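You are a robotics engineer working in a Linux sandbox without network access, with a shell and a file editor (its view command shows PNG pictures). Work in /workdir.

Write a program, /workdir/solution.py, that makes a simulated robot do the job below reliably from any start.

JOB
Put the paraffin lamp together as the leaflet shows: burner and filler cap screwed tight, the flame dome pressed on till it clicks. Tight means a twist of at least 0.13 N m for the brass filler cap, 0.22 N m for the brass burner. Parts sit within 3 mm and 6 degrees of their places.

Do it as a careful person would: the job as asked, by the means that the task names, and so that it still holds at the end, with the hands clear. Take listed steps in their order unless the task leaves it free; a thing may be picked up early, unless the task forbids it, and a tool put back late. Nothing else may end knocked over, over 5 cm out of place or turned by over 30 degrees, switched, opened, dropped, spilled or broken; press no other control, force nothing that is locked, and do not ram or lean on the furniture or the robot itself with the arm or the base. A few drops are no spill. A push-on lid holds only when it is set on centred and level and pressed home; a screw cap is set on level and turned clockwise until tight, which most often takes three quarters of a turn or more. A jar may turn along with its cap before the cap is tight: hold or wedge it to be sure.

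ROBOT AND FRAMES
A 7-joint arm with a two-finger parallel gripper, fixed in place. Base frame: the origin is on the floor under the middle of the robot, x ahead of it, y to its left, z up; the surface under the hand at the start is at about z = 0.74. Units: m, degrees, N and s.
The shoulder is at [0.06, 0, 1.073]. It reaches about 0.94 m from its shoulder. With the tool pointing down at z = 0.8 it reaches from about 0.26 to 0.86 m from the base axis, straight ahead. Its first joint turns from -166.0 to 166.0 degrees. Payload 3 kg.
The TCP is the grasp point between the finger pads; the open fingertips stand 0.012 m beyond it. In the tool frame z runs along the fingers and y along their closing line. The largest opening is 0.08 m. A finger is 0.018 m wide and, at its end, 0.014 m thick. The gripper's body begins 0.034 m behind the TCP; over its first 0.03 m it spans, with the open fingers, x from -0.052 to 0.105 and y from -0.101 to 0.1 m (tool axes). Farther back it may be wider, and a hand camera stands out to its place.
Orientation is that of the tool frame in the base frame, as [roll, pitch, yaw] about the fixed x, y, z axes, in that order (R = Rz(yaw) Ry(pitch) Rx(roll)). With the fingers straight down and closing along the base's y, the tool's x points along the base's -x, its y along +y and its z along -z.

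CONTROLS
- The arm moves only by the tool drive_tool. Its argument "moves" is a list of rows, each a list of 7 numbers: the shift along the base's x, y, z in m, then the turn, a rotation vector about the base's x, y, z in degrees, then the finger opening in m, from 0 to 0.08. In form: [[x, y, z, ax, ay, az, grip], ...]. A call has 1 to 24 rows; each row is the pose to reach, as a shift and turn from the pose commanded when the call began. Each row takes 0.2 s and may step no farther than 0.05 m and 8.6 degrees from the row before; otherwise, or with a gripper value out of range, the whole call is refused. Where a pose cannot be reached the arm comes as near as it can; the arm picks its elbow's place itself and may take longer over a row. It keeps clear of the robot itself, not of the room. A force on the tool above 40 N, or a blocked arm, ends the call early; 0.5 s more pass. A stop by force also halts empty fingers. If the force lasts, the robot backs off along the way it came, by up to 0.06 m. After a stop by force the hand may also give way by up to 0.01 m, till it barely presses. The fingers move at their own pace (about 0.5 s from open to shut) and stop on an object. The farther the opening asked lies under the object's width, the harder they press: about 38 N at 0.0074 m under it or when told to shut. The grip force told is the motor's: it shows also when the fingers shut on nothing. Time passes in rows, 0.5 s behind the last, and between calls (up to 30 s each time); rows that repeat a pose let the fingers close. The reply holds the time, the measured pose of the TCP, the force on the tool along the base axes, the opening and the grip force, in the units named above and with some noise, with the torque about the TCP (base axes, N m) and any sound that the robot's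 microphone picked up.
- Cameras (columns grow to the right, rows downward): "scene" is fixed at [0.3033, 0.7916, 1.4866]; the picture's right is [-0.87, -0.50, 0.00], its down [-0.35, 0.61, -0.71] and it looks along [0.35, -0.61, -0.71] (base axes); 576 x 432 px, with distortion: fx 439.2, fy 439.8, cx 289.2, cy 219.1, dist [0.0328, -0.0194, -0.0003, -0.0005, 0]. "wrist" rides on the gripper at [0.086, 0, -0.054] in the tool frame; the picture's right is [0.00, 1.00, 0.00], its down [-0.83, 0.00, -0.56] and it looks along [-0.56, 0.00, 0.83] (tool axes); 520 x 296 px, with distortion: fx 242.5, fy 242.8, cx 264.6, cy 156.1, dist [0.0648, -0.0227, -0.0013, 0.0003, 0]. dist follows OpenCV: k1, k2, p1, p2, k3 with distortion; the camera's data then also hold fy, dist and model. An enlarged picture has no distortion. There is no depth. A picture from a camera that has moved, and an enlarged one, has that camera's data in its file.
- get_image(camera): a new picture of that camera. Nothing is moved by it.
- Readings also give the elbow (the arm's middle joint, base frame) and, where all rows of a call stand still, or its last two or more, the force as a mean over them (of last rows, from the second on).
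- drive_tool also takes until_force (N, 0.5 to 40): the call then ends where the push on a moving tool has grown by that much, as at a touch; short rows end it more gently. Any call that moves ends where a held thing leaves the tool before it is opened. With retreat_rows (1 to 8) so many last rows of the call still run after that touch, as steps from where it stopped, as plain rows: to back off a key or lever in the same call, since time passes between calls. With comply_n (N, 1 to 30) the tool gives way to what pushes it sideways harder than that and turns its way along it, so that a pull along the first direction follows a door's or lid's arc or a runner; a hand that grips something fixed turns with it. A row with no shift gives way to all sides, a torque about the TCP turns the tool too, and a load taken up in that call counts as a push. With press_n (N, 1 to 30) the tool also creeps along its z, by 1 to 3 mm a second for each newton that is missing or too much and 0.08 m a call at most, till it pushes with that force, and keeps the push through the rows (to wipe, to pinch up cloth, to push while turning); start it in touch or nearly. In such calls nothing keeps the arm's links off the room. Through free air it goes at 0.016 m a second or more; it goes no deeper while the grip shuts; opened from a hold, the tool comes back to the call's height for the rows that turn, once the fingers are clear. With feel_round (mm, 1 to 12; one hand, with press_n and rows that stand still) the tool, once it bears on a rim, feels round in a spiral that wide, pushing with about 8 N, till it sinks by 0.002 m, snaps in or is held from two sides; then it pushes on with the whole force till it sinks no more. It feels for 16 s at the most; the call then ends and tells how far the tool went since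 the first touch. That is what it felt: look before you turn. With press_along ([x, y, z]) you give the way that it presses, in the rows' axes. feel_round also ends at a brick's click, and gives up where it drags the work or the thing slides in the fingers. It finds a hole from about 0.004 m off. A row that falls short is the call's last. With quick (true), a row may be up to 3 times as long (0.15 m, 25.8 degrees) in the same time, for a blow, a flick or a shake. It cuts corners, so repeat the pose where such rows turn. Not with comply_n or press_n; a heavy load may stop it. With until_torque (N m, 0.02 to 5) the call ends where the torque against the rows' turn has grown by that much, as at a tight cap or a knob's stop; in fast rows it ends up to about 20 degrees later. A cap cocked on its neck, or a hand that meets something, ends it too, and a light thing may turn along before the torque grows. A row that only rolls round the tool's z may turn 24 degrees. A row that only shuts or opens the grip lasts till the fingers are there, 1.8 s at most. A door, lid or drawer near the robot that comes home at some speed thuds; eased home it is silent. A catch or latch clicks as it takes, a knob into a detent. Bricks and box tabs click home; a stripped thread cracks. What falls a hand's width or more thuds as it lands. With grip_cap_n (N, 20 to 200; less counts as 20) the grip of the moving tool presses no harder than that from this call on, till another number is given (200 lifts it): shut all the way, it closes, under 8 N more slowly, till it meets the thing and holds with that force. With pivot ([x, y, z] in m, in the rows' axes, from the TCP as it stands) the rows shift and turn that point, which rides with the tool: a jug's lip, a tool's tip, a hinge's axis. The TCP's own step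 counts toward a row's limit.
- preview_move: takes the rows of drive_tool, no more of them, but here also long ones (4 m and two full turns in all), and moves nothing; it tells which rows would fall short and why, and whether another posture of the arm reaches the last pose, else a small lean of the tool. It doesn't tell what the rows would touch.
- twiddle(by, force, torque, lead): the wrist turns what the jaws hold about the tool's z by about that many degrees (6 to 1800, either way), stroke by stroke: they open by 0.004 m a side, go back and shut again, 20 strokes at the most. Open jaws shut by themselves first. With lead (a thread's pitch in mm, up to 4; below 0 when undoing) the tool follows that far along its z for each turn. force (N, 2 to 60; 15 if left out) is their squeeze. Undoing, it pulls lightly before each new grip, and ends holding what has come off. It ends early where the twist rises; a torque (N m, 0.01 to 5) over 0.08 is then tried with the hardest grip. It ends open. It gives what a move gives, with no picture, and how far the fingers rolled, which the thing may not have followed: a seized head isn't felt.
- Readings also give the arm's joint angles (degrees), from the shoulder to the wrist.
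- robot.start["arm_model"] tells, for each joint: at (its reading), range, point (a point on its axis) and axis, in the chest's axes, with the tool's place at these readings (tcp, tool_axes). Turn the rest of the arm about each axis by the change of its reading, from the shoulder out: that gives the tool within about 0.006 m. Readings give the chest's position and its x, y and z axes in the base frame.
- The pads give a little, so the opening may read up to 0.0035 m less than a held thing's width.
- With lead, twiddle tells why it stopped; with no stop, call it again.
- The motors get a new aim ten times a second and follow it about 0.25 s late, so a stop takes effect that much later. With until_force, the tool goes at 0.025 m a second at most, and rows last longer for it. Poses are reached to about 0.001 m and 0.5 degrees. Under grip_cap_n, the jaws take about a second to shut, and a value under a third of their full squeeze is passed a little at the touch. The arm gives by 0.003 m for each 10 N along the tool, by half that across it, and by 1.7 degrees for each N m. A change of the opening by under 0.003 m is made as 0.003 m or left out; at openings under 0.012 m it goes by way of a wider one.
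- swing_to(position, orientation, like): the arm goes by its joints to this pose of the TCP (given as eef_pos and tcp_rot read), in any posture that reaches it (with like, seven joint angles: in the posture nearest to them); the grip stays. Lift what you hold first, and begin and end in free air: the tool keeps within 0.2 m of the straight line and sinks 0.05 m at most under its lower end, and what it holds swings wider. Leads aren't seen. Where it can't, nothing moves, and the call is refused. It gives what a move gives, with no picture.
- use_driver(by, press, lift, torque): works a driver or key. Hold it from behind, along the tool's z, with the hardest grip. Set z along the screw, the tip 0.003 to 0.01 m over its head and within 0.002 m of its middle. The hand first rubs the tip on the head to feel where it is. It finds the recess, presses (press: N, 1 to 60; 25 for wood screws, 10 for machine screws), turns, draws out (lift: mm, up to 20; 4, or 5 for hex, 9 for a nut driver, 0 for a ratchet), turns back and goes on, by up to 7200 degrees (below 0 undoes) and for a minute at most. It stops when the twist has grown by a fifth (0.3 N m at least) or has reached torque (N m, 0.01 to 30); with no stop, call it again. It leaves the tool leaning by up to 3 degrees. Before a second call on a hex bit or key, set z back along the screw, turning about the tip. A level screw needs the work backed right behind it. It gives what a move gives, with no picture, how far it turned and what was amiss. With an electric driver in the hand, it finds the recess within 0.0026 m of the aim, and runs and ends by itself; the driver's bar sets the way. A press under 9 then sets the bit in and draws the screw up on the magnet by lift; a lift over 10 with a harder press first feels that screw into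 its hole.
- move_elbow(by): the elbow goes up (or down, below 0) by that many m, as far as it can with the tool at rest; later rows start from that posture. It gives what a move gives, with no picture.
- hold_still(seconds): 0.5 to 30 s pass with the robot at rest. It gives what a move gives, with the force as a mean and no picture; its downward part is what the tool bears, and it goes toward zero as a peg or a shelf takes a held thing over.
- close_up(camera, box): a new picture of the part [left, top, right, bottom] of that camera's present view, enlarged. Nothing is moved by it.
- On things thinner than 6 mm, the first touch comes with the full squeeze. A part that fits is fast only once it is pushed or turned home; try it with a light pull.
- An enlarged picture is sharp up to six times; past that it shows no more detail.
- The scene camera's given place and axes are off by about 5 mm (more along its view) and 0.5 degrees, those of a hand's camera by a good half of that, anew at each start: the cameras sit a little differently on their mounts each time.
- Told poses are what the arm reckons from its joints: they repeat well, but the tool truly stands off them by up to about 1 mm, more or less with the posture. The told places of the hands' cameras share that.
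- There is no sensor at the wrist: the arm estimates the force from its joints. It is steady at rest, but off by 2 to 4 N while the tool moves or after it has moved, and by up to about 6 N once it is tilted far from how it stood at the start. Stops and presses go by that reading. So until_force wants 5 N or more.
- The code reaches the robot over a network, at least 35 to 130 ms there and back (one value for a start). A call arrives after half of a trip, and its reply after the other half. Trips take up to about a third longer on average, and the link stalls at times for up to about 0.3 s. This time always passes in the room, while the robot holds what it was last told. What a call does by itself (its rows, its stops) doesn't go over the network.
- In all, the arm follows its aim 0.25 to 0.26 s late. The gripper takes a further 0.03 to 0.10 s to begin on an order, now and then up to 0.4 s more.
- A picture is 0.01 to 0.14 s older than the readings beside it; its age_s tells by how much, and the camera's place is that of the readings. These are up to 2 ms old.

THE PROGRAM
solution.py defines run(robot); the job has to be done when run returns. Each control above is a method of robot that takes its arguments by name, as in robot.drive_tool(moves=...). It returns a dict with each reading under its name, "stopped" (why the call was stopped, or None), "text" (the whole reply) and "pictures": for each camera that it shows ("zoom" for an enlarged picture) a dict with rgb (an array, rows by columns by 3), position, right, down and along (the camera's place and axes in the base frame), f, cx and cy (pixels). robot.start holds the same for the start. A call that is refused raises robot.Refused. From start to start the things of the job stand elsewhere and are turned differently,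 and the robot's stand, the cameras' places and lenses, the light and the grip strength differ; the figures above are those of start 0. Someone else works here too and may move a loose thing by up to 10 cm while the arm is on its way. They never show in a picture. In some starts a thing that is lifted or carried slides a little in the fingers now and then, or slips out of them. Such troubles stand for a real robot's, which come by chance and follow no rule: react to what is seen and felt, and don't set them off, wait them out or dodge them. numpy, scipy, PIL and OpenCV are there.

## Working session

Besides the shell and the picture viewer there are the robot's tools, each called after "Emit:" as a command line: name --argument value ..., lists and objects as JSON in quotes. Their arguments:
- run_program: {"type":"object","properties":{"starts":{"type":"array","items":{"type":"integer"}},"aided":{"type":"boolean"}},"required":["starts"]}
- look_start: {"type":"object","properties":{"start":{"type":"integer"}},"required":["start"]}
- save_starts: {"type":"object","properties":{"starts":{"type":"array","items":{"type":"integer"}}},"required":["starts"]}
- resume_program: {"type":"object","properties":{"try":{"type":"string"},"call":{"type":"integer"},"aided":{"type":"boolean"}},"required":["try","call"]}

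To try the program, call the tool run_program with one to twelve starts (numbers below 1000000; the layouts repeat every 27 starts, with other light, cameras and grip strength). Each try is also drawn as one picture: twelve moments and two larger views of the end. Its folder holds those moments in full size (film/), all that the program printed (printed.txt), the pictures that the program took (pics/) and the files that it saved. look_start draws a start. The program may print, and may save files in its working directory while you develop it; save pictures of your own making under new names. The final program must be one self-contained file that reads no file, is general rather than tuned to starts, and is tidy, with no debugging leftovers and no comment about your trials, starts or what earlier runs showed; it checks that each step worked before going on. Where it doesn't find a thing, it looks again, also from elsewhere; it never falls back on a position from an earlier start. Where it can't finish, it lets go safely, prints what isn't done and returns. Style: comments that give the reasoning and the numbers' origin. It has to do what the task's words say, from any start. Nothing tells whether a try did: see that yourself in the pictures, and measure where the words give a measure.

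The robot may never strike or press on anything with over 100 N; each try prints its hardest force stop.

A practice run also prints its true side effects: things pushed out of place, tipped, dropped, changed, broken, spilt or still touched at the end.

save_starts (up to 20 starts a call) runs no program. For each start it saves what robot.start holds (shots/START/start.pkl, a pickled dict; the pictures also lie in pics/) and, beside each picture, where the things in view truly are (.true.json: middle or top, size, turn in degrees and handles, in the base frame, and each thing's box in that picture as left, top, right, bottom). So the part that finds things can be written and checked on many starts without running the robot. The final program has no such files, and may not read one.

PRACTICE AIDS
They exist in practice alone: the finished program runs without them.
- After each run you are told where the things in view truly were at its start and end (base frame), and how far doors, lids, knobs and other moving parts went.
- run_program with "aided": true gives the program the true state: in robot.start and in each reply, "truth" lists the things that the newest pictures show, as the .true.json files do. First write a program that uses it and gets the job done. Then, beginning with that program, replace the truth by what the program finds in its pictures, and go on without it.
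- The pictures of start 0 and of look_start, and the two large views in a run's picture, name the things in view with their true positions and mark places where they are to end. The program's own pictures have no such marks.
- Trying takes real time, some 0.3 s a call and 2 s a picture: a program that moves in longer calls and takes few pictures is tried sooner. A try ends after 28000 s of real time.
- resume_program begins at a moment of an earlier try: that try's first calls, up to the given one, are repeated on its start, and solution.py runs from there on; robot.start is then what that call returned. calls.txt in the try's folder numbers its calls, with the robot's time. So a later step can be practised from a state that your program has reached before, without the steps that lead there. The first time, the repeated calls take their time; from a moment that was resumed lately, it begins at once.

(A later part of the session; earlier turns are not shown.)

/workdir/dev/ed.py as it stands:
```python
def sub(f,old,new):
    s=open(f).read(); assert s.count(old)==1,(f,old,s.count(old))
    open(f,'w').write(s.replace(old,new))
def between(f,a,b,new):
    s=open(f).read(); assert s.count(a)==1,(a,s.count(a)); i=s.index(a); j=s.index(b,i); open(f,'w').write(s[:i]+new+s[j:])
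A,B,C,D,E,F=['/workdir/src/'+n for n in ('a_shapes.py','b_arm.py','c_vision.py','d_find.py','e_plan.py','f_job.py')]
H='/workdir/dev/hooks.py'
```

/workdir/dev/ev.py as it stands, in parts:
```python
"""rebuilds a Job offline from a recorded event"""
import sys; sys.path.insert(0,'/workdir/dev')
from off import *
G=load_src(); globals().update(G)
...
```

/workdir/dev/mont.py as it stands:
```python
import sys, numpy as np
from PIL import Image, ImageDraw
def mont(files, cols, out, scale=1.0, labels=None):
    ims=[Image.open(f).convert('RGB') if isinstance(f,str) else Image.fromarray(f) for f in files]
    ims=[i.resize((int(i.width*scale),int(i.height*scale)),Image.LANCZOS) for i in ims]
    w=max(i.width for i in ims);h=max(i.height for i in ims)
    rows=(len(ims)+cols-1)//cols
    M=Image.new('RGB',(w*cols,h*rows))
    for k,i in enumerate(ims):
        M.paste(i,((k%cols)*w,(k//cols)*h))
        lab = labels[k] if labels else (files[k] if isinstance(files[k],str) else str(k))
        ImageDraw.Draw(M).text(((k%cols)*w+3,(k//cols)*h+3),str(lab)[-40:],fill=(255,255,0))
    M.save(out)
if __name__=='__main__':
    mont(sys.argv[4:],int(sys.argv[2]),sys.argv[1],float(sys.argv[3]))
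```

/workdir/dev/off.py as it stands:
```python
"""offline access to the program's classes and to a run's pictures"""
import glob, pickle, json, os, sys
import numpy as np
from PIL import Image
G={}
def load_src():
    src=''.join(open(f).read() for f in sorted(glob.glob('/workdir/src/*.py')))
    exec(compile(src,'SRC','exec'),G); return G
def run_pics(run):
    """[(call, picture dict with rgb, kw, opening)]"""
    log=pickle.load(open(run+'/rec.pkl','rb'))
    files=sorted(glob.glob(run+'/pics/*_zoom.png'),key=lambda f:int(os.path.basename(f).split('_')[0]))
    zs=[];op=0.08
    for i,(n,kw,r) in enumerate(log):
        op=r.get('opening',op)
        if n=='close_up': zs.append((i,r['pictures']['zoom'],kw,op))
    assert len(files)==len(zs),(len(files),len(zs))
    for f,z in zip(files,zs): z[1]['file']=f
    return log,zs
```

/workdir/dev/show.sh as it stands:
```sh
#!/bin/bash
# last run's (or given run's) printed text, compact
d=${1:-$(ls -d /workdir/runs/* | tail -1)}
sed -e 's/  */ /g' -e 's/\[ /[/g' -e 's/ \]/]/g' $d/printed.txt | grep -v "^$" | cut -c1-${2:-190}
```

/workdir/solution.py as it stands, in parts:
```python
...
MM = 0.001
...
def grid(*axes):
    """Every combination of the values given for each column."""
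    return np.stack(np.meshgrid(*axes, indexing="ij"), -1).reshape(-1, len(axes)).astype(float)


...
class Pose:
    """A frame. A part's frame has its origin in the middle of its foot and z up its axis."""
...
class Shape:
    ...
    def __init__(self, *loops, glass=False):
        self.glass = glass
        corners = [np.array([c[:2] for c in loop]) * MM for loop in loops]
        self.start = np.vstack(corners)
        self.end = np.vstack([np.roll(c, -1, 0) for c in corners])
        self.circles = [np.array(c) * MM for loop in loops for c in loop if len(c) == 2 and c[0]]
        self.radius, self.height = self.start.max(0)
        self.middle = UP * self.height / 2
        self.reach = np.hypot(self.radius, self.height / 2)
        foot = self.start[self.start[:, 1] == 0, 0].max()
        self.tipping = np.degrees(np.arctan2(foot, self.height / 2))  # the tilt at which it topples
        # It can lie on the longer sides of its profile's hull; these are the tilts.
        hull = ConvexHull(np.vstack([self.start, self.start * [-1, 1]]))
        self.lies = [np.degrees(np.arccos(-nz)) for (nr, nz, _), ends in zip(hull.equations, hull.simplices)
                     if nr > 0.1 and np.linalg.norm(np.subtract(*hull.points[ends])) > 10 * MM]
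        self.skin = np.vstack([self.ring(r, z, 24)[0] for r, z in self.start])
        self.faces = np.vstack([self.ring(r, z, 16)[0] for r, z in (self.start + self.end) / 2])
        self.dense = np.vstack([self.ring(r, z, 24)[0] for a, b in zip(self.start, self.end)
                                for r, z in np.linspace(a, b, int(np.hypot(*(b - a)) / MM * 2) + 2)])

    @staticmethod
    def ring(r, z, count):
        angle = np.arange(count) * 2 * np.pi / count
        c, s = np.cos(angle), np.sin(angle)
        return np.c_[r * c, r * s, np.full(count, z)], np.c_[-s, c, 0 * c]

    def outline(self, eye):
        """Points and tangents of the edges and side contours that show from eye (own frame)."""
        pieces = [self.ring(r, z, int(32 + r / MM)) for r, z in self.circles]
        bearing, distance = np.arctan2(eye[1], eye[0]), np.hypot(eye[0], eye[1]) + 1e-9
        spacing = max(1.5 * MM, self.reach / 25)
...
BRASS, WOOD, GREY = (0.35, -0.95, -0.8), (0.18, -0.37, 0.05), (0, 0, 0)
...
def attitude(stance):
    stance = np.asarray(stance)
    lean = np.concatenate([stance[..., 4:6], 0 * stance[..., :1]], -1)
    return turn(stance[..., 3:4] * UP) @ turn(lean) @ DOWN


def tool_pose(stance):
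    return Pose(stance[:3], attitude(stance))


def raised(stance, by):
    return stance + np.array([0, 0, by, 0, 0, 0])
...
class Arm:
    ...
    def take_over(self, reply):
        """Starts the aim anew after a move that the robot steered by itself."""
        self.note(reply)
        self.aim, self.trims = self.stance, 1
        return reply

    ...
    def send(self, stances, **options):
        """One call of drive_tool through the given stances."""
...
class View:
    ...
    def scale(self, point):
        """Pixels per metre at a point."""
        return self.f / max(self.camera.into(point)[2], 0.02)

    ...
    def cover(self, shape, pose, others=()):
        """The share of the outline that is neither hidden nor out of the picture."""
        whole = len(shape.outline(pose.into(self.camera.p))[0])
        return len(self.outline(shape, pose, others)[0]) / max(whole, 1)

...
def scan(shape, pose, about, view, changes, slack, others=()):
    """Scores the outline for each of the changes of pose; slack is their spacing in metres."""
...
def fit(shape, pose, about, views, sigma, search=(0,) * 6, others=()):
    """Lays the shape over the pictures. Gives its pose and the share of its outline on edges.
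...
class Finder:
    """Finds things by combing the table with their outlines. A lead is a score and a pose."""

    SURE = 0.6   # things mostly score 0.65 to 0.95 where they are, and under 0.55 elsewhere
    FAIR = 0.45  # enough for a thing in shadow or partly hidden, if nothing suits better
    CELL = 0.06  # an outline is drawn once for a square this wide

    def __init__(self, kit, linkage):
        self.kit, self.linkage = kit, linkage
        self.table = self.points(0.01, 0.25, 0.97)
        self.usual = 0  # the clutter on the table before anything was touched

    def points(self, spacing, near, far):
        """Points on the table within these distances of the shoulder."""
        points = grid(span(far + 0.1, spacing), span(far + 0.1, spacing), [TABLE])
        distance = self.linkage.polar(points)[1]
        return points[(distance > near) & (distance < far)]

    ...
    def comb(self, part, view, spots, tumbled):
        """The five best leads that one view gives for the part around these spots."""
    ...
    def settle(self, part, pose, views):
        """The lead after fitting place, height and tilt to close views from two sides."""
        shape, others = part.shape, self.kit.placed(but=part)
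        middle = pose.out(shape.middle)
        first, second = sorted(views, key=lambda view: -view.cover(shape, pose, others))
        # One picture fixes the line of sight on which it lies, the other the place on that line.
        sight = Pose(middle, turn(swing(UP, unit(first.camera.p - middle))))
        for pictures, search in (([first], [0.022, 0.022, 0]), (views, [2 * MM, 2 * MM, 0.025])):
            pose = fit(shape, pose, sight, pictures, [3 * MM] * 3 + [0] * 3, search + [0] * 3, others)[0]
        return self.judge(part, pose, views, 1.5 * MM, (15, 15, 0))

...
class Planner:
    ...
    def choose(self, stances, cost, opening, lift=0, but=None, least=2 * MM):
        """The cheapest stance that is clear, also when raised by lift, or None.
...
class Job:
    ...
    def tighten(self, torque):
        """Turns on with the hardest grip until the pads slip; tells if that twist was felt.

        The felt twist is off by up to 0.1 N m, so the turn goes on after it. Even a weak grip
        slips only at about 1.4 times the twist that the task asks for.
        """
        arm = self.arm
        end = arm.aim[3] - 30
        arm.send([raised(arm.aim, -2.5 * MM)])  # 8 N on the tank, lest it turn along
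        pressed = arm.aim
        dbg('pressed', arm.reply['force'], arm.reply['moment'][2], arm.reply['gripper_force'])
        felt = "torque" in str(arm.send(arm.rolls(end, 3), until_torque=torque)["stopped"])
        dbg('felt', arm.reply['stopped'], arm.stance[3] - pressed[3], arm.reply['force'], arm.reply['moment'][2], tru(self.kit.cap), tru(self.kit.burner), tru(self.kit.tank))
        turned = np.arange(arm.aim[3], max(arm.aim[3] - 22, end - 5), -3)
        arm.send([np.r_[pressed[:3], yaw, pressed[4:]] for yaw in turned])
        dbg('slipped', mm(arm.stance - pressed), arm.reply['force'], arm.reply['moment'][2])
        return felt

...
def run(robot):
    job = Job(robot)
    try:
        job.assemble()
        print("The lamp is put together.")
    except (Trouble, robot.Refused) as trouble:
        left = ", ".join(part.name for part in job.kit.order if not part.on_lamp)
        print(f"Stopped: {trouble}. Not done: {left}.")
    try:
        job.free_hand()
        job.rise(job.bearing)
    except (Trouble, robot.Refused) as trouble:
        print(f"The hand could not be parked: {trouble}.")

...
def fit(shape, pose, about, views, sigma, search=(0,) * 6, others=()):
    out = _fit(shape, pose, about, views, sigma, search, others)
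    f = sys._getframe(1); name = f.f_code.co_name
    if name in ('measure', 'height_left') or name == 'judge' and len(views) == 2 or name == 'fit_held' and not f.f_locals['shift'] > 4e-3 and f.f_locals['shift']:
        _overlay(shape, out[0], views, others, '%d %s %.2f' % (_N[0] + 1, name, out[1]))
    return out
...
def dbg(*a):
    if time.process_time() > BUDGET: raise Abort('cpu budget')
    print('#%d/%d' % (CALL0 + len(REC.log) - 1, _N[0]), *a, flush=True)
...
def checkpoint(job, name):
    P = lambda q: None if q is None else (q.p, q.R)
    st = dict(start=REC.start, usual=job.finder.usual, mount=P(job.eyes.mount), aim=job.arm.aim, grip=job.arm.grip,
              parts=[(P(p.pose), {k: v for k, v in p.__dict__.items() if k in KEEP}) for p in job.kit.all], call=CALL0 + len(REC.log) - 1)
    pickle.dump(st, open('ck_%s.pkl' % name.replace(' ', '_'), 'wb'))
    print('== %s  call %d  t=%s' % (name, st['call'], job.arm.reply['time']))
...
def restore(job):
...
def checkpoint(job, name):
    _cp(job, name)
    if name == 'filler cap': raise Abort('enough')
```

```bash
cd /workdir; dev/show.sh runs/040_start66 220 | grep -v -E " find (tank|leaflet|shade|glass|wick|chimney|cork|washer b|burner|flame|filler)| filler \[" | head -50
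```

```text
== red washer call 179 t=155.8
#186/14 study red washer 0.80 [732.1 53.6 742.3] moved [0.1 -0.4 2.3] tilt 13.9 T[732,53] y-25 t12 z739
#192/18 study shade ring 0.76 [768.7 15.9 738.1] moved [0.5 -0.2 -1.9] tilt 0.3 T[768,16] y-78 t0 z740
#192/18 grasp shade ring [832.3 -5.7 756.6 71.3 0. 0.]
#195/19 measure shade ring [768.4 16. 738.8] moved [-0.5 0.8 0.] share 0.54 T[768,16] y-78 t0 z740
#200/20 measure shade ring [768.2 16.1 739.3] moved [-0.4 0.7 0.] share 0.71 T[768,16] y-78 t0 z740
 #23 MOVED small red washer [0.732, 0.053, 0.745] t12 -> [0.729, 0.043, 0.745] t11, tcp [0.8325, -0.0054, 0.7576] t=180.8
#201/20 gripped 1.1 32.1 [0.4 0.1 0.3 -0.3 -0.1 -0.2]
#203/21 measure shade ring [767.6 12.6 739.3] moved [-0.6 -3.5 -0.] share 0.79 T[768,12] y-75 t0 z740
#203/21 in hand [4.2 66.6 17.8] seen [0.1 -0.1 -0.1] [0.1 0.1 -0.]
 #26 MOVED small red washer [0.729, 0.043, 0.745] t11 -> [0.725, 0.046, 0.742] t0, tcp [0.8323, -0.0055, 0.787] t=182.6
#206/22 held shade ring [0.1 -0.3 1.5] [1.3 0. -0.] share 0.83 was 0.32 o 1.1 [768. 12.1] 768.9 T[768,12] y-75 t1 z765
#206/22 SLID
#206/22 set down shade ring [729.4 113.6 758.1 25.1 1.1 -0.1]
#209/22 released tilt 0.2 over -0.4 T[697,172] y-121 t0 z740
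#218/36 study red washer 0.96 [725.1 45.6 739.6] moved [-7. -7.9 -2.6] tilt 0.2 T[725,46] y1 t0 z740
#218/36 grasp red washer [725.1 45.6 752. -36.1 -0. 0.]
#221/37 measure red washer [725. 45.5 739.7] moved [-0.1 -0.2 -0.] share 0.95 T[725,46] y1 t0 z740
#224/37 touch True [0.2 -0.3 -0.3 -0. -0.1 0.]
#227/38 measure red washer [725.1 45.6 739.7] moved [0.1 0.1 -0.] share 0.96 T[725,46] y1 t0 z740
#228/38 gripped 25.9 0.9 [0.3 -0.3 -0.2 -0. -0.1 0.]
#230/39 measure red washer [725. 45.3 739.7] moved [-0.1 -0.3 -0.] share 0.73 T[725,45] y1 t0 z740
#230/39 in hand [0.8 -0. 12.] seen [-2.1 -0.2 1.6] [0.1 -0.5 0.]
#233/40 held red washer [-0.3 -0. 0.3] [0. -0.3 0.] share 0.98 was 0.98 o 25.9 [723.9 46.1] 769.5 T[724,46] y1 t0 z770
#236/41 held red washer [0.3 -0. -0.2] [-0. 0.2 -0.] share 0.89 was 0.85 o 25.9 [579.2 207.2] 858.7 T[579,207] y99 t0 z859
#237/42 measure filler neck [579.6 206.9 820.] moved [0.3 -0.1 -0.] share 0.91 
#240/43 held red washer [0.2 -0. -0.1] [0. 0.2 0.] share 0.91 was 0.88 o 25.9 [579.7 206.9] 837.7 T[579,207] y99 t1 z837
#240/43 over [0.1 -0. -0.2 -0.1 0.2 0.] T[579,207] y99 t1 z837 
#241/43 down [0.4 -0. 0.2 -0.1 -0.1 -0.1] [-0.8, -0.9, 3.8] T[580,207] y100 t0 z820
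#251/47 study red washer 0.81 [579.9 206.7 819.3] moved [0.3 -0.2 -0.6] tilt 2.3 T[580,207] y100 t0 z820
== filler cap call 251 t=242.2
Traceback (most recent call last):
 File "solution.py", line 1890, in run
 _run(REC)
 ~~~~^^^^^
 File "solution.py", line 1771, in run
 job.assemble()
 ~~~~~~~~~~~~^^
 File "solution.py", line 1764, in assemble
 checkpoint(self, part.name)
 ~~~~~~~~~~^^^^^^^^^^^^^^^^^
 File "solution.py", line 1902, in checkpoint
 if name == 'filler cap': raise Abort('enough')
 ^^^^^^^^^^^^^^^^^^^^^
<run_path>.Abort: enough
real 119 s, cpu 15 s {'drive_tool': (26, 58), 'close_up': (39, 24), 'drive_tool/until_force': (8, 23)}
real peak MB 202
```

```bash
cd /workdir && cat > dev/final.py <<'EOF'
"""builds the tidy solution.py from src"""
import glob,re,ast
text=''.join(open(f).read() for f in sorted(glob.glob('/workdir/src/*.py')))
out=[]; dedent=None
for line in text.split('\n'):
    s=line.strip(); ind=len(line)-len(line.lstrip())
    if s.startswith(('dbg(','checkpoint(')) or s.endswith('# dev'): continue
    if s=='if not restore(self):': dedent=ind; continue
    if dedent is not None:
        if ind>dedent: line=line[4:]
        else: dedent=None
    out.append(line)
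text='\n'.join(out); ast.parse(text)
open('/workdir/solution.py','w').write(text)
print(len(out),'lines')
for k,l in enumerate(out):
    if len(l)>100: print(k+1,len(l),l.strip())
tree=ast.parse(text)
names=[n.name for n in ast.walk(tree) if isinstance(n,(ast.FunctionDef,ast.ClassDef))]+[t.id for n in tree.body if isinstance(n,ast.Assign) for t in ast.walk(n) if isinstance(t,ast.Name) and isinstance(t.ctx,ast.Store)]
attrs={n.attr for n in ast.walk(tree) if isinstance(n,ast.Attribute) and isinstance(n.ctx,ast.Store)}
loads={n.attr for n in ast.walk(tree) if isinstance(n,ast.Attribute) and isinstance(n.ctx,ast.Load)}|{n.id for n in ast.walk(tree) if isinstance(n,ast.Name) and isinstance(n.ctx,ast.Load)}
print('unused:',[n for n in set(names)|attrs if n not in loads and not n.startswith('__')])
for f in ast.walk(tree):
    if isinstance(f,ast.FunctionDef):
        st={n.id for n in ast.walk(f) if isinstance(n,ast.Name) and isinstance(n.ctx,ast.Store)}|{a.arg for a in f.args.args}
        ld={n.id for n in ast.walk(f) if isinstance(n,ast.Name) and isinstance(n.ctx,ast.Load)}
        if st-ld-{'_','self'}: print('unused local',f.name,st-ld-{'_','self'})
print('dev words:',re.findall(r'\b(?:dbg|tru|mm|restore|checkpoint|truth)\(',text))
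EOF
python dev/final.py
```

```text
1749 lines
107 108 self.lies = [np.degrees(np.arccos(-nz)) for (nr, nz, _), ends in zip(hull.equations, hull.simplices)
112 101 for r, z in np.linspace(a, b, int(np.hypot(*(b - a)) / MM * 2) + 2)])
167 101 """A function for the distance of points from the thing, taken as solid down to the table."""
274 101 (0, 0), (7.95, 0), (7.95, 12.8), (6.75, 14, SOFT), (5.75, 14), (0, 14)]), BRASS, seat=80)
282 104 (10.9, 40.1), (10.9, 43), (5.95, 43), (5.95, 69.9), (4.55, 71.2), (4.45, 74.7), (0, 74.7)]),
542 102 self.take_over(self.send([self.aim] * 4, press_n=force, press_along=[0, 0, -1], feel_round=3))
550 101 """Goes along the path, easing in and out; pace is the longest row. Tells if it got there."""
569 101 """Goes on slowly and stops at a touch; under 5 N the force estimate itself would stop it."""
745 108 total = total + cv2.warpAffine(layers, np.c_[np.eye(2) * scale, centre - scale * tile.centre], size)
949 101 along = [scan(shape, pose, pose, view, np.zeros((1, 6)), 1.5 / view.scale(pose.p), others)[0]
995 103 top = grid([-0.03, 0.03], [-0.03, 0.03], [max(self.kit.filler.seat, self.kit.base[part].seat)])
1074 105 pose = fit(shape, pose, sight, pictures, [3 * MM] * 3 + [0] * 3, search + [0] * 3, others)[0]
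1084 103 poses = [pose for view in views for _, pose in self.comb(part, view, spot[None], True)[:2]]
1143 102 """For each stance: the share of the marks on the part that other things hide from the eye."""
1166 101 """The widest range of yaws, high end first, that the upright tool can roll through there."""
1372 103 pads = pose.p + pose.axis * (part.low + extent(pose.axis))[:, None] + R[..., 1] * side[:, None]
1375 106 if pose.tilt > 45:  # to stand it up, the hand can lean far only to the side that lifts its camera
1382 103 """Grips the part, lifts it and finds how it sits in the fingers; False if there is no room."""
1440 101 """Flat pads let a part slide along them and turn about the closing line, but little else."""
1575 102 """Brings the fingers over a part on its neck; gives the stance at its top once it is home."""
1580 108 stance = self.planner.choose(stances, 10 * abs(attitude(stances)[..., 0] @ part.pose.axis), opening)
unused: ['tool_pose']
unused local outline {'eye'}
unused local hides {'eye'}
unused local settle {'second'}
dev words: []
```

```bash
cd /workdir && cp -r src /tmp/src_bak && cat > /tmp/e1.py <<'EOF'
import sys; sys.path.insert(0,'/workdir/dev')
from ed import *
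between(A, "        self.lies = [np.degrees", "        self.skin = np.vstack([self.ring(r, z, 24)[0] for r, z in self.start])", '''        lengths = np.linalg.norm(np.diff(hull.points[hull.simplices], axis=1)[:, 0], axis=1)
        self.lies = [np.degrees(np.arccos(-nz)) for nr, nz, _ in hull.equations[lengths > 10 * MM]
                     if nr > 0.1]
''')
between(A, "        self.dense = np.vstack(", "\n    @staticmethod\n    def ring", '''        self.dense = np.vstack([
            self.ring(r, z, 24)[0] for a, b in zip(self.start, self.end)
            for r, z in np.linspace(a, b, int(np.hypot(*(b - a)) / MM * 2) + 2)])
''')
sub(A, '"""A function for the distance of points from the thing, taken as solid down to the table."""', '"""A function for the distance of points from it, taken as solid down to the table."""')
sub(A, "(5.75, 14), (0, 14)]), BRASS, seat=80)", "(5.75, 14), (0, 14)]),\n            BRASS, seat=80)")
sub(A, '''(4.55, 71.2), (4.45, 74.7), (0, 74.7)]),
            (0.1, -0.25, -0.3), seat=54''', '''(4.55, 71.2), (4.45, 74.7),
            (0, 74.7)]), (0.1, -0.25, -0.3), seat=54''')
sub(B, '''def tool_pose(stance):
    return Pose(stance[:3], attitude(stance))


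''', '')
sub(B, "        self.take_over(self.send([self.aim] * 4, press_n=force, press_along=[0, 0, -1], feel_round=3))", "        self.take_over(self.send([self.aim] * 4, press_n=force, press_along=[0, 0, -1],\n                                 feel_round=3))")
sub(B, '"""Goes along the path, easing in and out; pace is the longest row. Tells if it got there."""', '"""Eases along the path, with pace as the longest row; tells if it got there."""')
sub(B, '"""Goes on slowly and stops at a touch; under 5 N the force estimate itself would stop it."""', '"""Goes on slowly and stops at a touch. The force estimate is off by up to 4 N."""')
sub(C, "        total = total + cv2.warpAffine(layers, np.c_[np.eye(2) * scale, centre - scale * tile.centre], size)", "        warp = np.c_[np.eye(2) * scale, centre - scale * tile.centre]\n        total = total + cv2.warpAffine(layers, warp, size)")
sub(D, '''        along = [scan(shape, pose, pose, view, np.zeros((1, 6)), 1.5 / view.scale(pose.p), others)[0]
                 for view in views]
''', '''        unchanged = np.zeros((1, 6))
        along = [scan(shape, pose, pose, view, unchanged, 1.5 / view.scale(pose.p), others)[0]
                 for view in views]
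''')
sub(D, "        top = grid([-0.03, 0.03], [-0.03, 0.03], [max(self.kit.filler.seat, self.kit.base[part].seat)])\n", "        height = max(self.kit.filler.seat, self.kit.base[part].seat)\n        top = grid([-0.03, 0.03], [-0.03, 0.03], [height])\n")
sub(D, "        first, second = sorted(views, key=lambda view: -view.cover(shape, pose, others))\n", "        first = max(views, key=lambda view: view.cover(shape, pose, others))\n")
sub(D, "            pose = fit(shape, pose, sight, pictures, [3 * MM] * 3 + [0] * 3, search + [0] * 3, others)[0]\n", "            pose = fit(shape, pose, sight, pictures, [3 * MM] * 3 + [0] * 3, search + [0] * 3,\n                       others)[0]\n")
sub(D, "            poses = [pose for view in views for _, pose in self.comb(part, view, spot[None], True)[:2]]\n", "            poses = [pose for view in views\n                     for _, pose in self.comb(part, view, spot[None], True)[:2]]\n")
sub(D, '''    SURE = 0.6   # things mostly score 0.65 to 0.95 where they are, and under 0.55 elsewhere
''', '''    # A score is about the share of the outline that lies on edges; chance gives under half.
    SURE = 0.6   # a thing in plain view
''')
sub(E, '"""For each stance: the share of the marks on the part that other things hide from the eye."""', '"""For each stance: the share of the part\'s marks that other things hide from the eye."""')
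sub(E, '"""The widest range of yaws, high end first, that the upright tool can roll through there."""', '"""The widest range of yaws, high end first, through which the tool can roll there."""')
sub(F, "        pads = pose.p + pose.axis * (part.low + extent(pose.axis))[:, None] + R[..., 1] * side[:, None]\n", "        pads = pose.p + pose.axis * (part.low + extent(pose.axis))[:, None]\n        pads += R[..., 1] * side[:, None]\n")
sub(F, "        if pose.tilt > 45:  # to stand it up, the hand can lean far only to the side that lifts its camera\n", "        if pose.tilt > 45:\n            # To stand it up, the hand can lean far only to the side that lifts its camera.\n")
sub(F, '"""Grips the part, lifts it and finds how it sits in the fingers; False if there is no room."""', '"""Lifts the part and finds how it sits in the fingers; False if the hand has no room."""')
sub(F, '"""Flat pads let a part slide along them and turn about the closing line, but little else."""', '"""Flat pads let a part slide along them and turn about the closing line, little else."""')
sub(F, '"""Brings the fingers over a part on its neck; gives the stance at its top once it is home."""', '"""Brings the fingers over a part on its neck; gives the stance that presses it home."""')
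sub(F, "        stance = self.planner.choose(stances, 10 * abs(attitude(stances)[..., 0] @ part.pose.axis), opening)\n", "        cost = 10 * abs(attitude(stances)[..., 0] @ part.pose.axis)\n        stance = self.planner.choose(stances, cost, opening)\n")
sub(F, '''        The felt twist is off by up to 0.1 N m, so the turn goes on after it. Even a weak grip
        slips only at about 1.4 times the twist that the task asks for.
''', '''        The arm only estimates the twist, so the turn goes on after it is felt. With a friction of
        0.4, even a 22 N grip passes 0.22 N m to the cap and 0.37 N m to the burner before it slips.
''')
sub(F, '''    except (Trouble, robot.Refused) as trouble:
        left =''', '''    except Exception as trouble:  # whatever it was, the hand has to let go safely
        left =''')
EOF
python /tmp/e1.py && sed -i 's/j.arm.tool=tool_pose(e\[.aim.\])/j.arm.tool=Pose(e["aim"][:3],attitude(e["aim"]))/' dev/ev.py && python dev/final.py && cat > /tmp/v.py <<'EOF'
import runpy
g=runpy.run_path('/workdir/solution.py')
for p in g['Kit']().order: print(p.name,[round(x) for x in p.shape.lies])
import glob
src=''.join(open(f).read() for f in sorted(glob.glob('/tmp/src_bak/*.py'))); G={}; exec(src,G)
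print([[round(x) for x in p.shape.lies] for p in G['Kit']().order])
EOF
python /tmp/v.py; grep -n "#" solution.py | grep -v "^.*# ---" | sed 's/^\([0-9]*\):.*# /\1 /' | head -120
```

```text
1758 lines
unused: []
unused local outline {'eye'}
unused local hides {'eye'}
dev words: []
red washer []
filler cap [90]
wick tube [82, 100]
cork washer []
burner [90, 119]
shade ring [90]
chimney holder [90]
flame dome [90]
glass chimney [95, 83]
shade [93, 107, 119, 111]
[[], [90], [82, 100], [], [90, 119], [90], [90], [90], [95, 83], [93, 107, 119, 111]]
86 The parts
88 marks a corner of a profile that shows no edge of its own
104 the tilt at which it topples
105 It can lie on the longer sides of its profile's hull; these are the tilts.
130 A line of sight grazes a cone where it lies in the cone's tangent plane.
172 a chart in mm: height over the table, distance from the middle
231 it may lie any way up
232 places where a close look did not show it
233 yaws at which it has been gripped
234 how often it has been screwed or pressed on its seat
235 it was felt to be tight or heard to click
311 These three only have to be kept clear of.
323 Large before small: what has been found cannot be taken for something else.
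351 it is held truer than the pictures show, and would lift the lamp
363 The arm
364:#
365 A stance is the tool's pose as [x, y, z, yaw, lean about x, lean about y]. The lean is taken in
366 the yawed frame, so a held part stays upright while the yaw changes, and the yaw is not wrapped,
367 so it tells how far the wrist is wound up.
369 the tool's axes with the fingers down and no yaw
370 the fingertips stand this far beyond the TCP
371 half the side of the square pads
394 body
395 side box
396 camera
452 the third joint swings the elbow aside
455 A turn is weighed as the shift that it makes at 0.3 m.
462 the arm is straight at 27 degrees
463 Where the sixth joint nears 0, the hand is in line with the forearm and the wrist flips.
480 the part in the fingers
481 its pose in the tool frame
536 The robot has crept down by itself, and the arm is bent by 0.3 mm for each newton.
560 under half a turn to a call
596 Seeing
700 bytes, to save memory
738 a border where the lens leaves gaps
761 Neighbouring points share their errors, so each counts for a quarter.
789 what a unit of each moves the outline
827 Each camera starts with mostly the grey table in view, which gives its colour cast.
842 A picture is older than the pose told with it, and the arm now and then creeps by half
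843 a millimetre, so only a picture counts before which the tool has stood still.
882 The mount is off by about 3 mm, more along its view, and 0.3 degrees.
884 the first part stands on the table; pictures tell heights less well
890 until the mount is known, each picture has to be matched by itself
915 Finding
924 A score is about the share of the outline that lies on edges; chance gives under half.
925 a thing in plain view
926 enough for a thing in shadow or partly hidden, if nothing suits better
927 an outline is drawn once for a square this wide
932 the clutter on the table before anything was touched
957 not inside one
958 there it is half hidden and mirrors the tank's green
968 an A3 sheet that leans back
971 on the table, or on its board
974 upside down, on its side, or leaning on something
984 it carries the cork washer
993 it has lain so from the outset
1028 it may have fallen onto its seat
1035 Among so many poses, a lead only counts if the other views bear it out.
1053 they go wherever the tank has gone
1075 One picture fixes the line of sight on which it lies, the other the place on that line.
1094 A pose that explains more edges wins: a cap's top would also fit over its mouth.
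1099 a washer has no wrong side
1101 glass shows only faint edges
1107 Planning
1137 The forearm and the wrist, as balls of 0.07 m.
1144 An elbow or wrist that is nearly straight, or a joint near its end, is less free.
1188 room for the hand's half width
1201 over the chimney, even if it has been moved
1204 Far out, a hand that is high or leaning is out of reach unless it is drawn in first.
1205 Close in, it may have to be set upright for the turn, lest the wrist flip.
1225 The job
1227 no yaw and no lean
1238 the held part's pose in the tool frame, as a free fit gives it
1239 The work lies around the point at which the scene camera looks.
1244 Looking
1269 things are moved by 0.1 m at most, but they may roll
1270 A fallen part comes last: it is told by the edges that nothing else explains.
1279 In the end even a faint lead is worth a close look.
1330 other sides after a look that failed
1349 a neighbour hides it
1361 Holding
1369 the chimney will pass through it, beside the hand
1371 the closing line has to be level and square to its axis
1377 of a pad, from its middle
1383 To stand it up, the hand can lean far only to the side that lifts its camera.
1398 what went wrong then may have had to do with the way it was taken
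1415 A washer is too thin to trust the pictures for its height: the tips feel for it.
1416 Beside the narrow rails of the board they find no ground, and go back up.
1427 the pads shift it as they close, the wide ring by several millimetres
1429 the pads may have turned it
1441 by half a pad: little of it is still held
1466 Other fits are often nearly as good, so only a clearly better one counts.
1500 a hand that leans far meets the table first
1502 It tips onto its foot if its middle is well over it. If it was upside down, it can only
1503 be laid on its side this time.
1521 half the hand's width
1524 it may rest on the other one
1537 nothing keeps the fingers apart
1546 Fitting
1552 The wick tube would meet the palm before the cork washer is down; it falls the last bit.
1563 Each fit is looked at once more just before it is entered.
1573 it may be down already, having slid in the fingers
1577 it may have been taken the wrong way up
1587 If it is askew, one finger is to meet its high side.
1624 At first it rests on the start of the thread; later the pictures tell to 1 mm.
1627 tips that brush the burner's shoulder would wind it back
1634 A light grip slips at the end of the thread before it can drag the tank along.
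1640 the burner's wide body gives more leverage than its neck
1666 8 N on the tank, lest it turn along
1682 The arm gives by 0.3 mm for each newton, so the rows lead on well under the top.
1708 The pictures give its height to about 1 mm; a second try leaves more to the feel.
1736 the same pictures tell more now that the camera's place is known
1750 whatever it was, the hand has to let go safely
```

Emit:
run_program --starts '[20,21,22,23]'

```text
start 20: the program ran to its end; ended at 1231 s after 1204 calls; force stops 0; side effects: none; picture: runs/041_start20/film.png
truly, at the start (base frame, m): paraffin lamp tank middle [0.831, 0.164, 0.787], turned 105.0 degrees; small red washer middle [0.66, 0.162, 0.742], turned -175.0 degrees; wick tube middle [0.503, 0.498, 0.777], turned -94.0 degrees; cork washer middle [0.508, 0.093, 0.756], turned -117.0 degrees; shade ring middle [0.816, -0.051, 0.747], turned -149.0 degrees; chimney holder middle [0.407, 0.329, 0.748], turned 60.0 degrees; glass chimney middle [0.533, 0.289, 0.81], turned -123.0 degrees; lamp shade middle [0.768, -0.301, 0.789], turned -33.0 degrees; brass filler cap middle [0.624, -0.133, 0.748], turned -39.0 degrees; brass burner middle [0.844, 0.371, 0.757], turned 149.0 degrees; steel flame dome middle [0.774, 0.343, 0.751], turned -74.0 degrees
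truly, at the end (base frame, m): paraffin lamp tank middle [0.831, 0.165, 0.787], turned 104.0 degrees; cork washer middle [0.831, 0.164, 0.822], turned -38.0 degrees; shade ring middle [0.831, 0.166, 0.851], turned -152.0 degrees; chimney holder middle [0.831, 0.165, 0.856], turned 119.0 degrees; glass chimney middle [0.473, 0.275, 0.81], turned -98.0 degrees; lamp shade middle [0.768, -0.301, 0.789], turned -33.0 degrees; brass filler cap middle [0.818, 0.216, 0.832], turned -46.0 degrees; brass burner middle [0.831, 0.165, 0.841], turned 50.0 degrees; steel flame dome middle [0.831, 0.165, 0.869], turned -88.0 degrees; washer board middle [0.496, 0.071, 0.747], turned -117.0 degrees
Looking again: there is no clear way for the arm.
Looking again: the glass chimney slid down in the fingers.
Looking again: there is no clear way for the arm.
Looking again: there is no clear way for the arm.
Looking again: there is no clear way for the arm.
Looking again: there is no clear way for the arm.
Looking again: there is no clear way for the arm.
Looking again: the glass chimney slid down in the fingers.
Looking again: there is no clear way for the arm.
Looking again: there is no clear way for the arm.
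Looking again: there is no clear way for the arm.
Looking again: there is no clear way for the arm.
Stopped: it went wrong too often. Not done: glass chimney, shade.

start 21: the program ran to its end; ended at 715 s after 581 calls; force stops 0; side effects: none; picture: runs/041_start21/film.png
truly, at the start (base frame, m): paraffin lamp tank middle [0.69, 0.039, 0.787], turned -127.0 degrees; small red washer middle [0.555, 0.136, 0.742], turned -72.0 degrees; wick tube middle [0.433, 0.107, 0.777], turned 155.0 degrees; cork washer middle [0.601, -0.179, 0.756], turned -77.0 degrees; shade ring middle [0.748, -0.148, 0.747], turned 177.0 degrees; chimney holder middle [0.715, 0.323, 0.748], turned -117.0 degrees; glass chimney middle [0.685, 0.203, 0.81], turned -167.0 degrees; lamp shade middle [0.665, -0.371, 0.789], turned -136.0 degrees; brass filler cap middle [0.506, -0.142, 0.748], turned 103.0 degrees; brass burner middle [0.574, 0.313, 0.757], turned 165.0 degrees; steel flame dome middle [0.59, 0.483, 0.751], turned -55.0 degrees; wick block middle [0.58, 0.2, 0.763], turned -90.0 degrees
truly, at the end (base frame, m): paraffin lamp tank middle [0.69, 0.039, 0.787], turned -127.0 degrees; shade ring middle [0.69, 0.038, 0.851], turned -102.0 degrees; glass chimney middle [0.691, 0.038, 0.922], turned -111.0 degrees; lamp shade middle [0.692, 0.038, 0.897], turned -121.0 degrees; wick block middle [0.58, 0.2, 0.763], turned -90.0 degrees
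The lamp is put together.

start 22: the program ran to its end; ended at 768 s after 639 calls; force stops 0; side effects: none; picture: runs/041_start22/film.png
truly, at the start (base frame, m): paraffin lamp tank middle [0.818, 0.086, 0.787], turned 56.0 degrees; small red washer middle [0.591, 0.027, 0.742], turned 178.0 degrees; wick tube middle [0.737, 0.361, 0.777], turned -138.0 degrees; cork washer middle [0.504, -0.016, 0.756], turned -77.0 degrees; shade ring middle [0.821, -0.122, 0.747], turned -73.0 degrees; chimney holder middle [0.465, 0.244, 0.748], turned 155.0 degrees; glass chimney middle [0.776, 0.271, 0.81], turned -1.0 degrees; lamp shade middle [0.788, -0.33, 0.789], turned 109.0 degrees; brass filler cap middle [0.639, -0.017, 0.748], turned -39.0 degrees; brass burner middle [0.481, 0.066, 0.757], turned -96.0 degrees; steel flame dome middle [0.6, 0.101, 0.751], turned 144.0 degrees; wick block middle [0.63, 0.2, 0.763], turned -90.0 degrees
truly, at the end (base frame, m): paraffin lamp tank middle [0.818, 0.086, 0.787], turned 56.0 degrees; shade ring middle [0.818, 0.087, 0.851], turned -7.0 degrees; chimney holder middle [0.818, 0.087, 0.856], turned -180.0 degrees; glass chimney middle [0.818, 0.087, 0.922], turned 54.0 degrees; lamp shade middle [0.817, 0.088, 0.897], turned 120.0 degrees; brass filler cap middle [0.848, 0.13, 0.832], turned -43.0 degrees; steel flame dome middle [0.818, 0.086, 0.869], turned 120.0 degrees; washer board middle [0.509, -0.041, 0.747], turned -77.0 degrees; wick block middle [0.63, 0.2, 0.763], turned -90.0 degrees
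Looking again: the red washer is not where it was.
The lamp is put together.

start 23: the program ran to its end; ended at 794 s after 623 calls; force stops 0; side effects: none; picture: runs/041_start23/film.png
truly, at the start (base frame, m): paraffin lamp tank middle [0.584, 0.152, 0.787], turned 35.0 degrees; small red washer middle [0.714, 0.073, 0.742], turned 13.0 degrees; wick tube middle [0.688, 0.448, 0.777], turned -75.0 degrees; cork washer middle [0.591, 0.003, 0.756], turned -87.0 degrees; shade ring middle [0.786, -0.041, 0.747], turned 171.0 degrees; chimney holder middle [0.772, 0.353, 0.748], turned -14.0 degrees; glass chimney middle [0.659, 0.514, 0.81], turned 94.0 degrees; lamp shade middle [0.717, -0.254, 0.789], turned -129.0 degrees; brass filler cap middle [0.512, -0.107, 0.748], turned 7.0 degrees; brass burner middle [0.5, 0.483, 0.757], turned -67.0 degrees; steel flame dome middle [0.785, 0.212, 0.751], turned 0.0 degrees; wick block middle [0.63, 0.3, 0.763], turned -90.0 degrees; washer board middle [0.593, -0.022, 0.747], turned -87.0 degrees
truly, at the end (base frame, m): paraffin lamp tank middle [0.585, 0.152, 0.787], turned 35.0 degrees; shade ring middle [0.585, 0.152, 0.851], turned -155.0 degrees; chimney holder middle [0.585, 0.151, 0.856], turned 105.0 degrees; glass chimney middle [0.584, 0.151, 0.922], turned 140.0 degrees; lamp shade middle [0.584, 0.151, 0.897], turned -92.0 degrees; brass filler cap middle [0.628, 0.182, 0.832], turned 63.0 degrees; steel flame dome middle [0.585, 0.152, 0.869], turned 72.0 degrees; wick block middle [0.63, 0.3, 0.763], turned -90.0 degrees
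Looking again: the flame dome slipped out of the fingers.
The lamp is put together.
```

View /workdir/runs/041_start20/film.png

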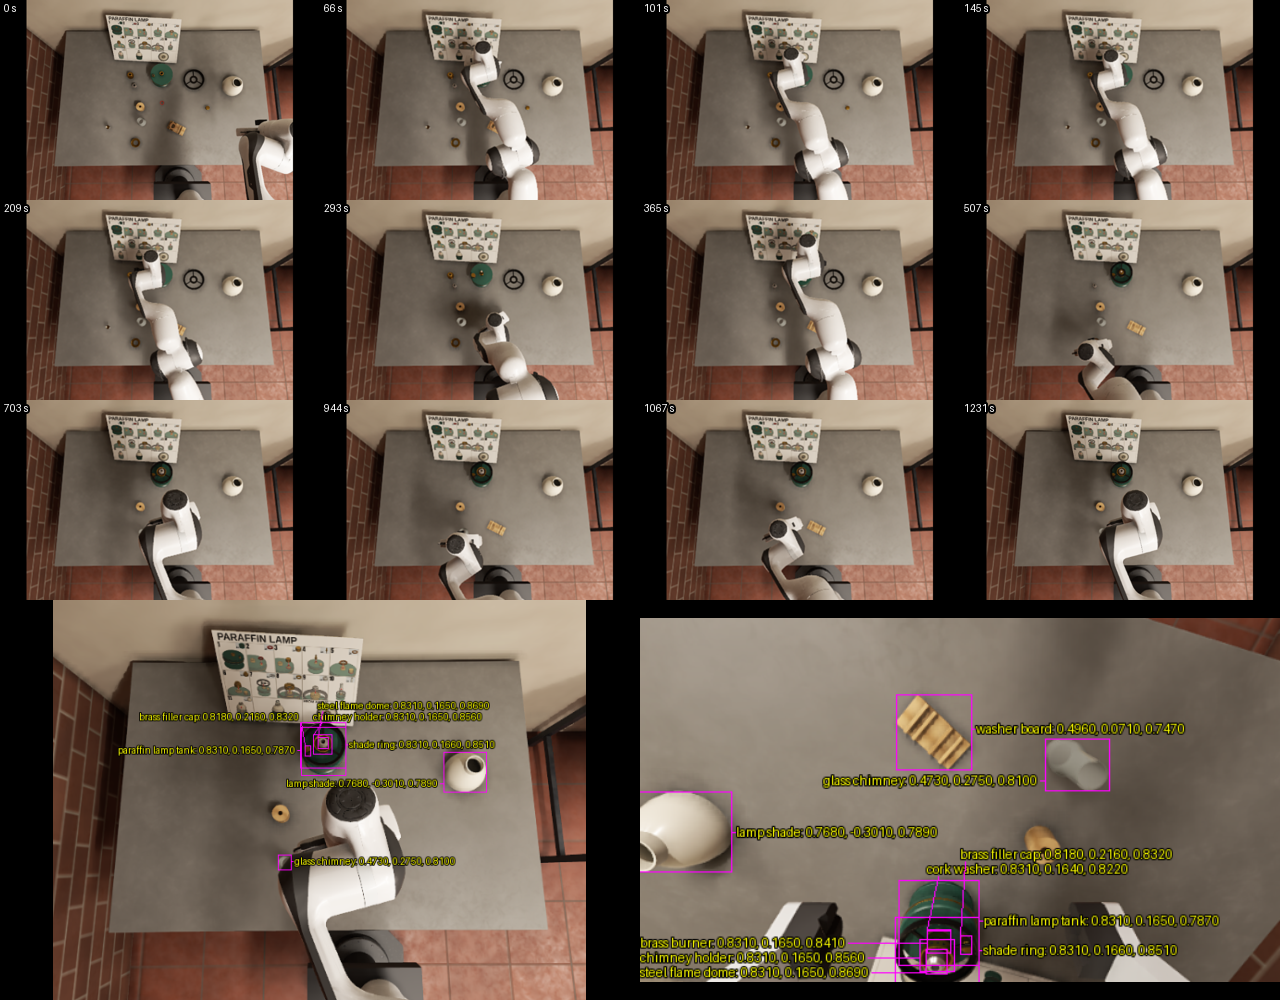

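```bash
cd /workdir; cat dev/dry.py; ls runs/041_start20 runs/041_start20/film; ls runs/041_start20/pics | tail -3; sed -n '1,3p' runs/041_start20/calls.txt
```

```text
"""dry run of the planning on the true layouts, with a perfect arm and no pictures"""
import sys,time; sys.path.insert(0,'/workdir/dev')
from ev import *
from sv import NAMES
import types
G['dbg']=lambda *a: None; G['checkpoint']=lambda *a: None
def truth(n):
    d=glob.glob('/workdir/runs/01[89]_start%d'%n)[0]
    return pickle.load(open(d+'/survey.pkl','rb'))[1]
def make(n,T=None,st=None):
    st=st or pickle.load(open('/workdir/shots/%d/start.pkl'%n,'rb')); T=T or truth(n)
    j=Job(Fake(st)); kit,arm=j.kit,j.arm
    for k,name in NAMES.items():
        if name not in T: print('no truth',name); continue
        t=T[name]; p=getattr(kit,k); c=np.array(t['centre'])
        if k=='board': p.pose=Pose(np.r_[c[:2],.744],turn(UP*t['yaw']))
        elif k=='leaflet': continue
        else: p.pose=Pose(np.r_[c[:2],t['foot_top_z'][0]])
    ty=np.radians(T[NAMES['tank']]['yaw'])
    kit.neck.pose=Pose(kit.tank.pose.p+UP*.08); kit.filler.pose=Pose(kit.neck.pose.p+.053*np.array([np.cos(ty),np.sin(ty),0]))
    j.log=[]
    def send(stances,**o):
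        S=np.array(stances); met=arm.linkage.solve(S)[2]
        if not met.all(): j.log.append('UNMET %s'%mm(S[~met][0]))
        arm.aim=arm.stance=S[-1]; arm.tool=tool_pose(S[-1]); arm.reply={'stopped':None,'force':0,'gripper_force':0,'moment':[0,0,0]}; j.j6=min(j.j6,arm.linkage.solve(S)[0][:,5].min())
        arm.opening=max(arm.grip,arm.held.width if arm.held else 0)
        if arm.held: arm.held.pose=arm.tool*arm.in_hand
        j.rows+=len(S)
        return arm.reply
    j.rows=0; j.j6=99
    arm.send=send; arm.lift_elbow=lambda:None; arm.twist=lambda:0
    feel=arm.feel
    def feel2(stance,pace=1.2*MM,force=6):
        if pace==0.7*MM: feel(raised(stance,2.7*MM),pace,force); return False
        return feel(stance,pace,force)
    arm.feel=feel2
    j.eyes.zoom=lambda *a,**k: types.SimpleNamespace(tool=arm.tool)
    def measure(part,within,steady=False):
        if within==MM: j.log.append('hid %.0f'%(100*j.planner.hidden(arm.aim[None],j.eyes.mount.p,part.marks,part)[0])+' gap %.0f'%(1000*j.planner.rate(raised(arm.aim,.004)[None],arm.grip,part)[0][0])+' yaw %.0f lean %.0f'%(arm.aim[3]-arm.linkage.polar(arm.aim)[0],arm.aim[5]))
        return j.eyes.zoom()
    j.measure=measure; j.check_held=lambda:False; j.fit_held=lambda v,g,*a,**k:(g,1)
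    j.finder.study=lambda p,v:True; j.finder.judge=lambda p,pose,*a:(1,pose)
    j.tighten=lambda t:True; arm.unwind=lambda:None
    arm.press=lambda f,S: send(S)
    click=j.click
    def click2(p): arm.heard.append('snap'); click(p); p.pose=Pose(kit.seat_of(p))
    j.click=click2
    sweep=j.planner.sweep
    def sweep2(*a):
        r=sweep(*a); j.log.append('sweep %.0f'%(r[0]-r[1])); return r
    j.planner.sweep=sweep2
    route=j.planner.route
    def route2(goal):
        p=route(goal); g=j.planner.rate(p[:-1],max(arm.grip,arm.opening))[0].min()
        if g<0.012: j.log.append('route gap %.0f'%(g*1000))
        return p
    j.planner.route=route2
    return j
if __name__=='__main__':
  for n in map(int,sys.argv[1:]):
    t0=time.time(); j=make(n); j.rise(j.bearing); out=[]; j.eyes.calibrate=lambda *a:1; j.calibrate(); out.append(', '.join(j.log))
    for part in j.kit.order:
        j.log=[]
        try:
            for _ in range(5):
                if j.fit_part(part): break
            else: j.log.append('NOT DONE')
        except Trouble as t:
            j.log.append('TROUBLE %s'%t); j.arm.held=None; part.pose,part.on_lamp=Pose(j.kit.seat_of(part)),True; j.arm.aim=raised(j.arm.aim,.1)
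        out.append('%s: %s'%(part.name.split()[-1] if 'washer' not in part.name else part.name.split()[0],', '.join(j.log)))
    print('L%d rows %d cpu %.0f j6 %.0f |'%(n,j.rows,time.time()-t0,j.j6),' | '.join(out),flush=True)
runs/041_start20:
calls.txt
film
film.png
pics
printed.txt
solution.py

runs/041_start20/film:
00_0s.png
01_66s.png
02_101s.png
03_145s.png
04_209s.png
05_293s.png
06_365s.png
07_507s.png
08_703s.png
09_944s.png
10_1067s.png
11_1231s.png
997_zoom.png
998_zoom.json
998_zoom.png
1 2.0 s drive_tool
2 2.1 s close_up
3 2.1 s close_up
```

Emit:
save_starts --starts '[20,21,22,23]'

```text
shots/20: start.pkl, pics/000_scene.true.json, pics/000_wrist.true.json
shots/21: start.pkl, pics/000_scene.true.json, pics/000_wrist.true.json
shots/22: start.pkl, pics/000_scene.true.json, pics/000_wrist.true.json
shots/23: start.pkl, pics/000_scene.true.json, pics/000_wrist.true.json
```

```bash
cd /workdir && cat dev/sv.py | head -20; cat dev/off.py | head -40; cat runs/041_start20/pics/036_zoom.json 2>/dev/null | head -30; grep -l scene runs/041_start20/pics/*zoom.json | head
```

```text
"""load recorded surveys"""
import sys; sys.path.insert(0,'/workdir/dev')
from off import *
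import cv2
from mont import mont
def survey(n, G):
    d=glob.glob('/workdir/runs/01[89]_start%d'%n)[0]
    views,T=pickle.load(open(d+'/survey.pkl','rb'))
    out=[]
    for tag,p,cam,tool in views:
        p=dict(p); p['rgb']=cv2.imdecode(p['png'],1)
        v=G['View'](p,G['Pose'](*cam),None if tool is None else G['Pose'](*tool)); v.tag=tag
        out.append(v)
    return out,T
NAMES = dict(tank='paraffin lamp tank', red='small red washer', cap='brass filler cap', wick='wick tube', cork='cork washer', burner='brass burner', ring='shade ring', holder='chimney holder', dome='steel flame dome', chimney='glass chimney', shade='lamp shade', block='wick block')
def stitch(tiles,G):
    f=max(t.f for t in tiles)
    lo=np.max([ -t.centre*f/t.f for t in tiles if t.tag[2][0]==0],0)[0], np.max([ -t.centre*f/t.f for t in tiles if t.tag[2][1]==0],0)[1]
    hi=np.min([ (t.size-1-t.centre)*f/t.f for t in tiles if t.tag[2][0]==2],0)[0], np.min([ (t.size-1-t.centre)*f/t.f for t in tiles if t.tag[2][1]==2],0)[1]
    c=-np.array(lo)-1; size=tuple((np.array(hi)-lo-2).astype(int))
"""offline access to the program's classes and to a run's pictures"""
import glob, pickle, json, os, sys
import numpy as np
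from PIL import Image
G={}
def load_src():
    src=''.join(open(f).read() for f in sorted(glob.glob('/workdir/src/*.py')))
    exec(compile(src,'SRC','exec'),G); return G
def run_pics(run):
    """[(call, picture dict with rgb, kw, opening)]"""
    log=pickle.load(open(run+'/rec.pkl','rb'))
    files=sorted(glob.glob(run+'/pics/*_zoom.png'),key=lambda f:int(os.path.basename(f).split('_')[0]))
    zs=[];op=0.08
    for i,(n,kw,r) in enumerate(log):
        op=r.get('opening',op)
        if n=='close_up': zs.append((i,r['pictures']['zoom'],kw,op))
    assert len(files)==len(zs),(len(files),len(zs))
    for f,z in zip(files,zs): z[1]['file']=f
    return log,zs
{"position": [0.3236, 0.2686, 1.2299], "right": [-0.7106, 0.7036, -0.0001], "down": [0.6505, 0.6571, 0.3809], "along": [0.2681, 0.2706, -0.9246], "f": 640.5, "cx": -134.4, "cy": 400.9, "age_s": 0.084}
```

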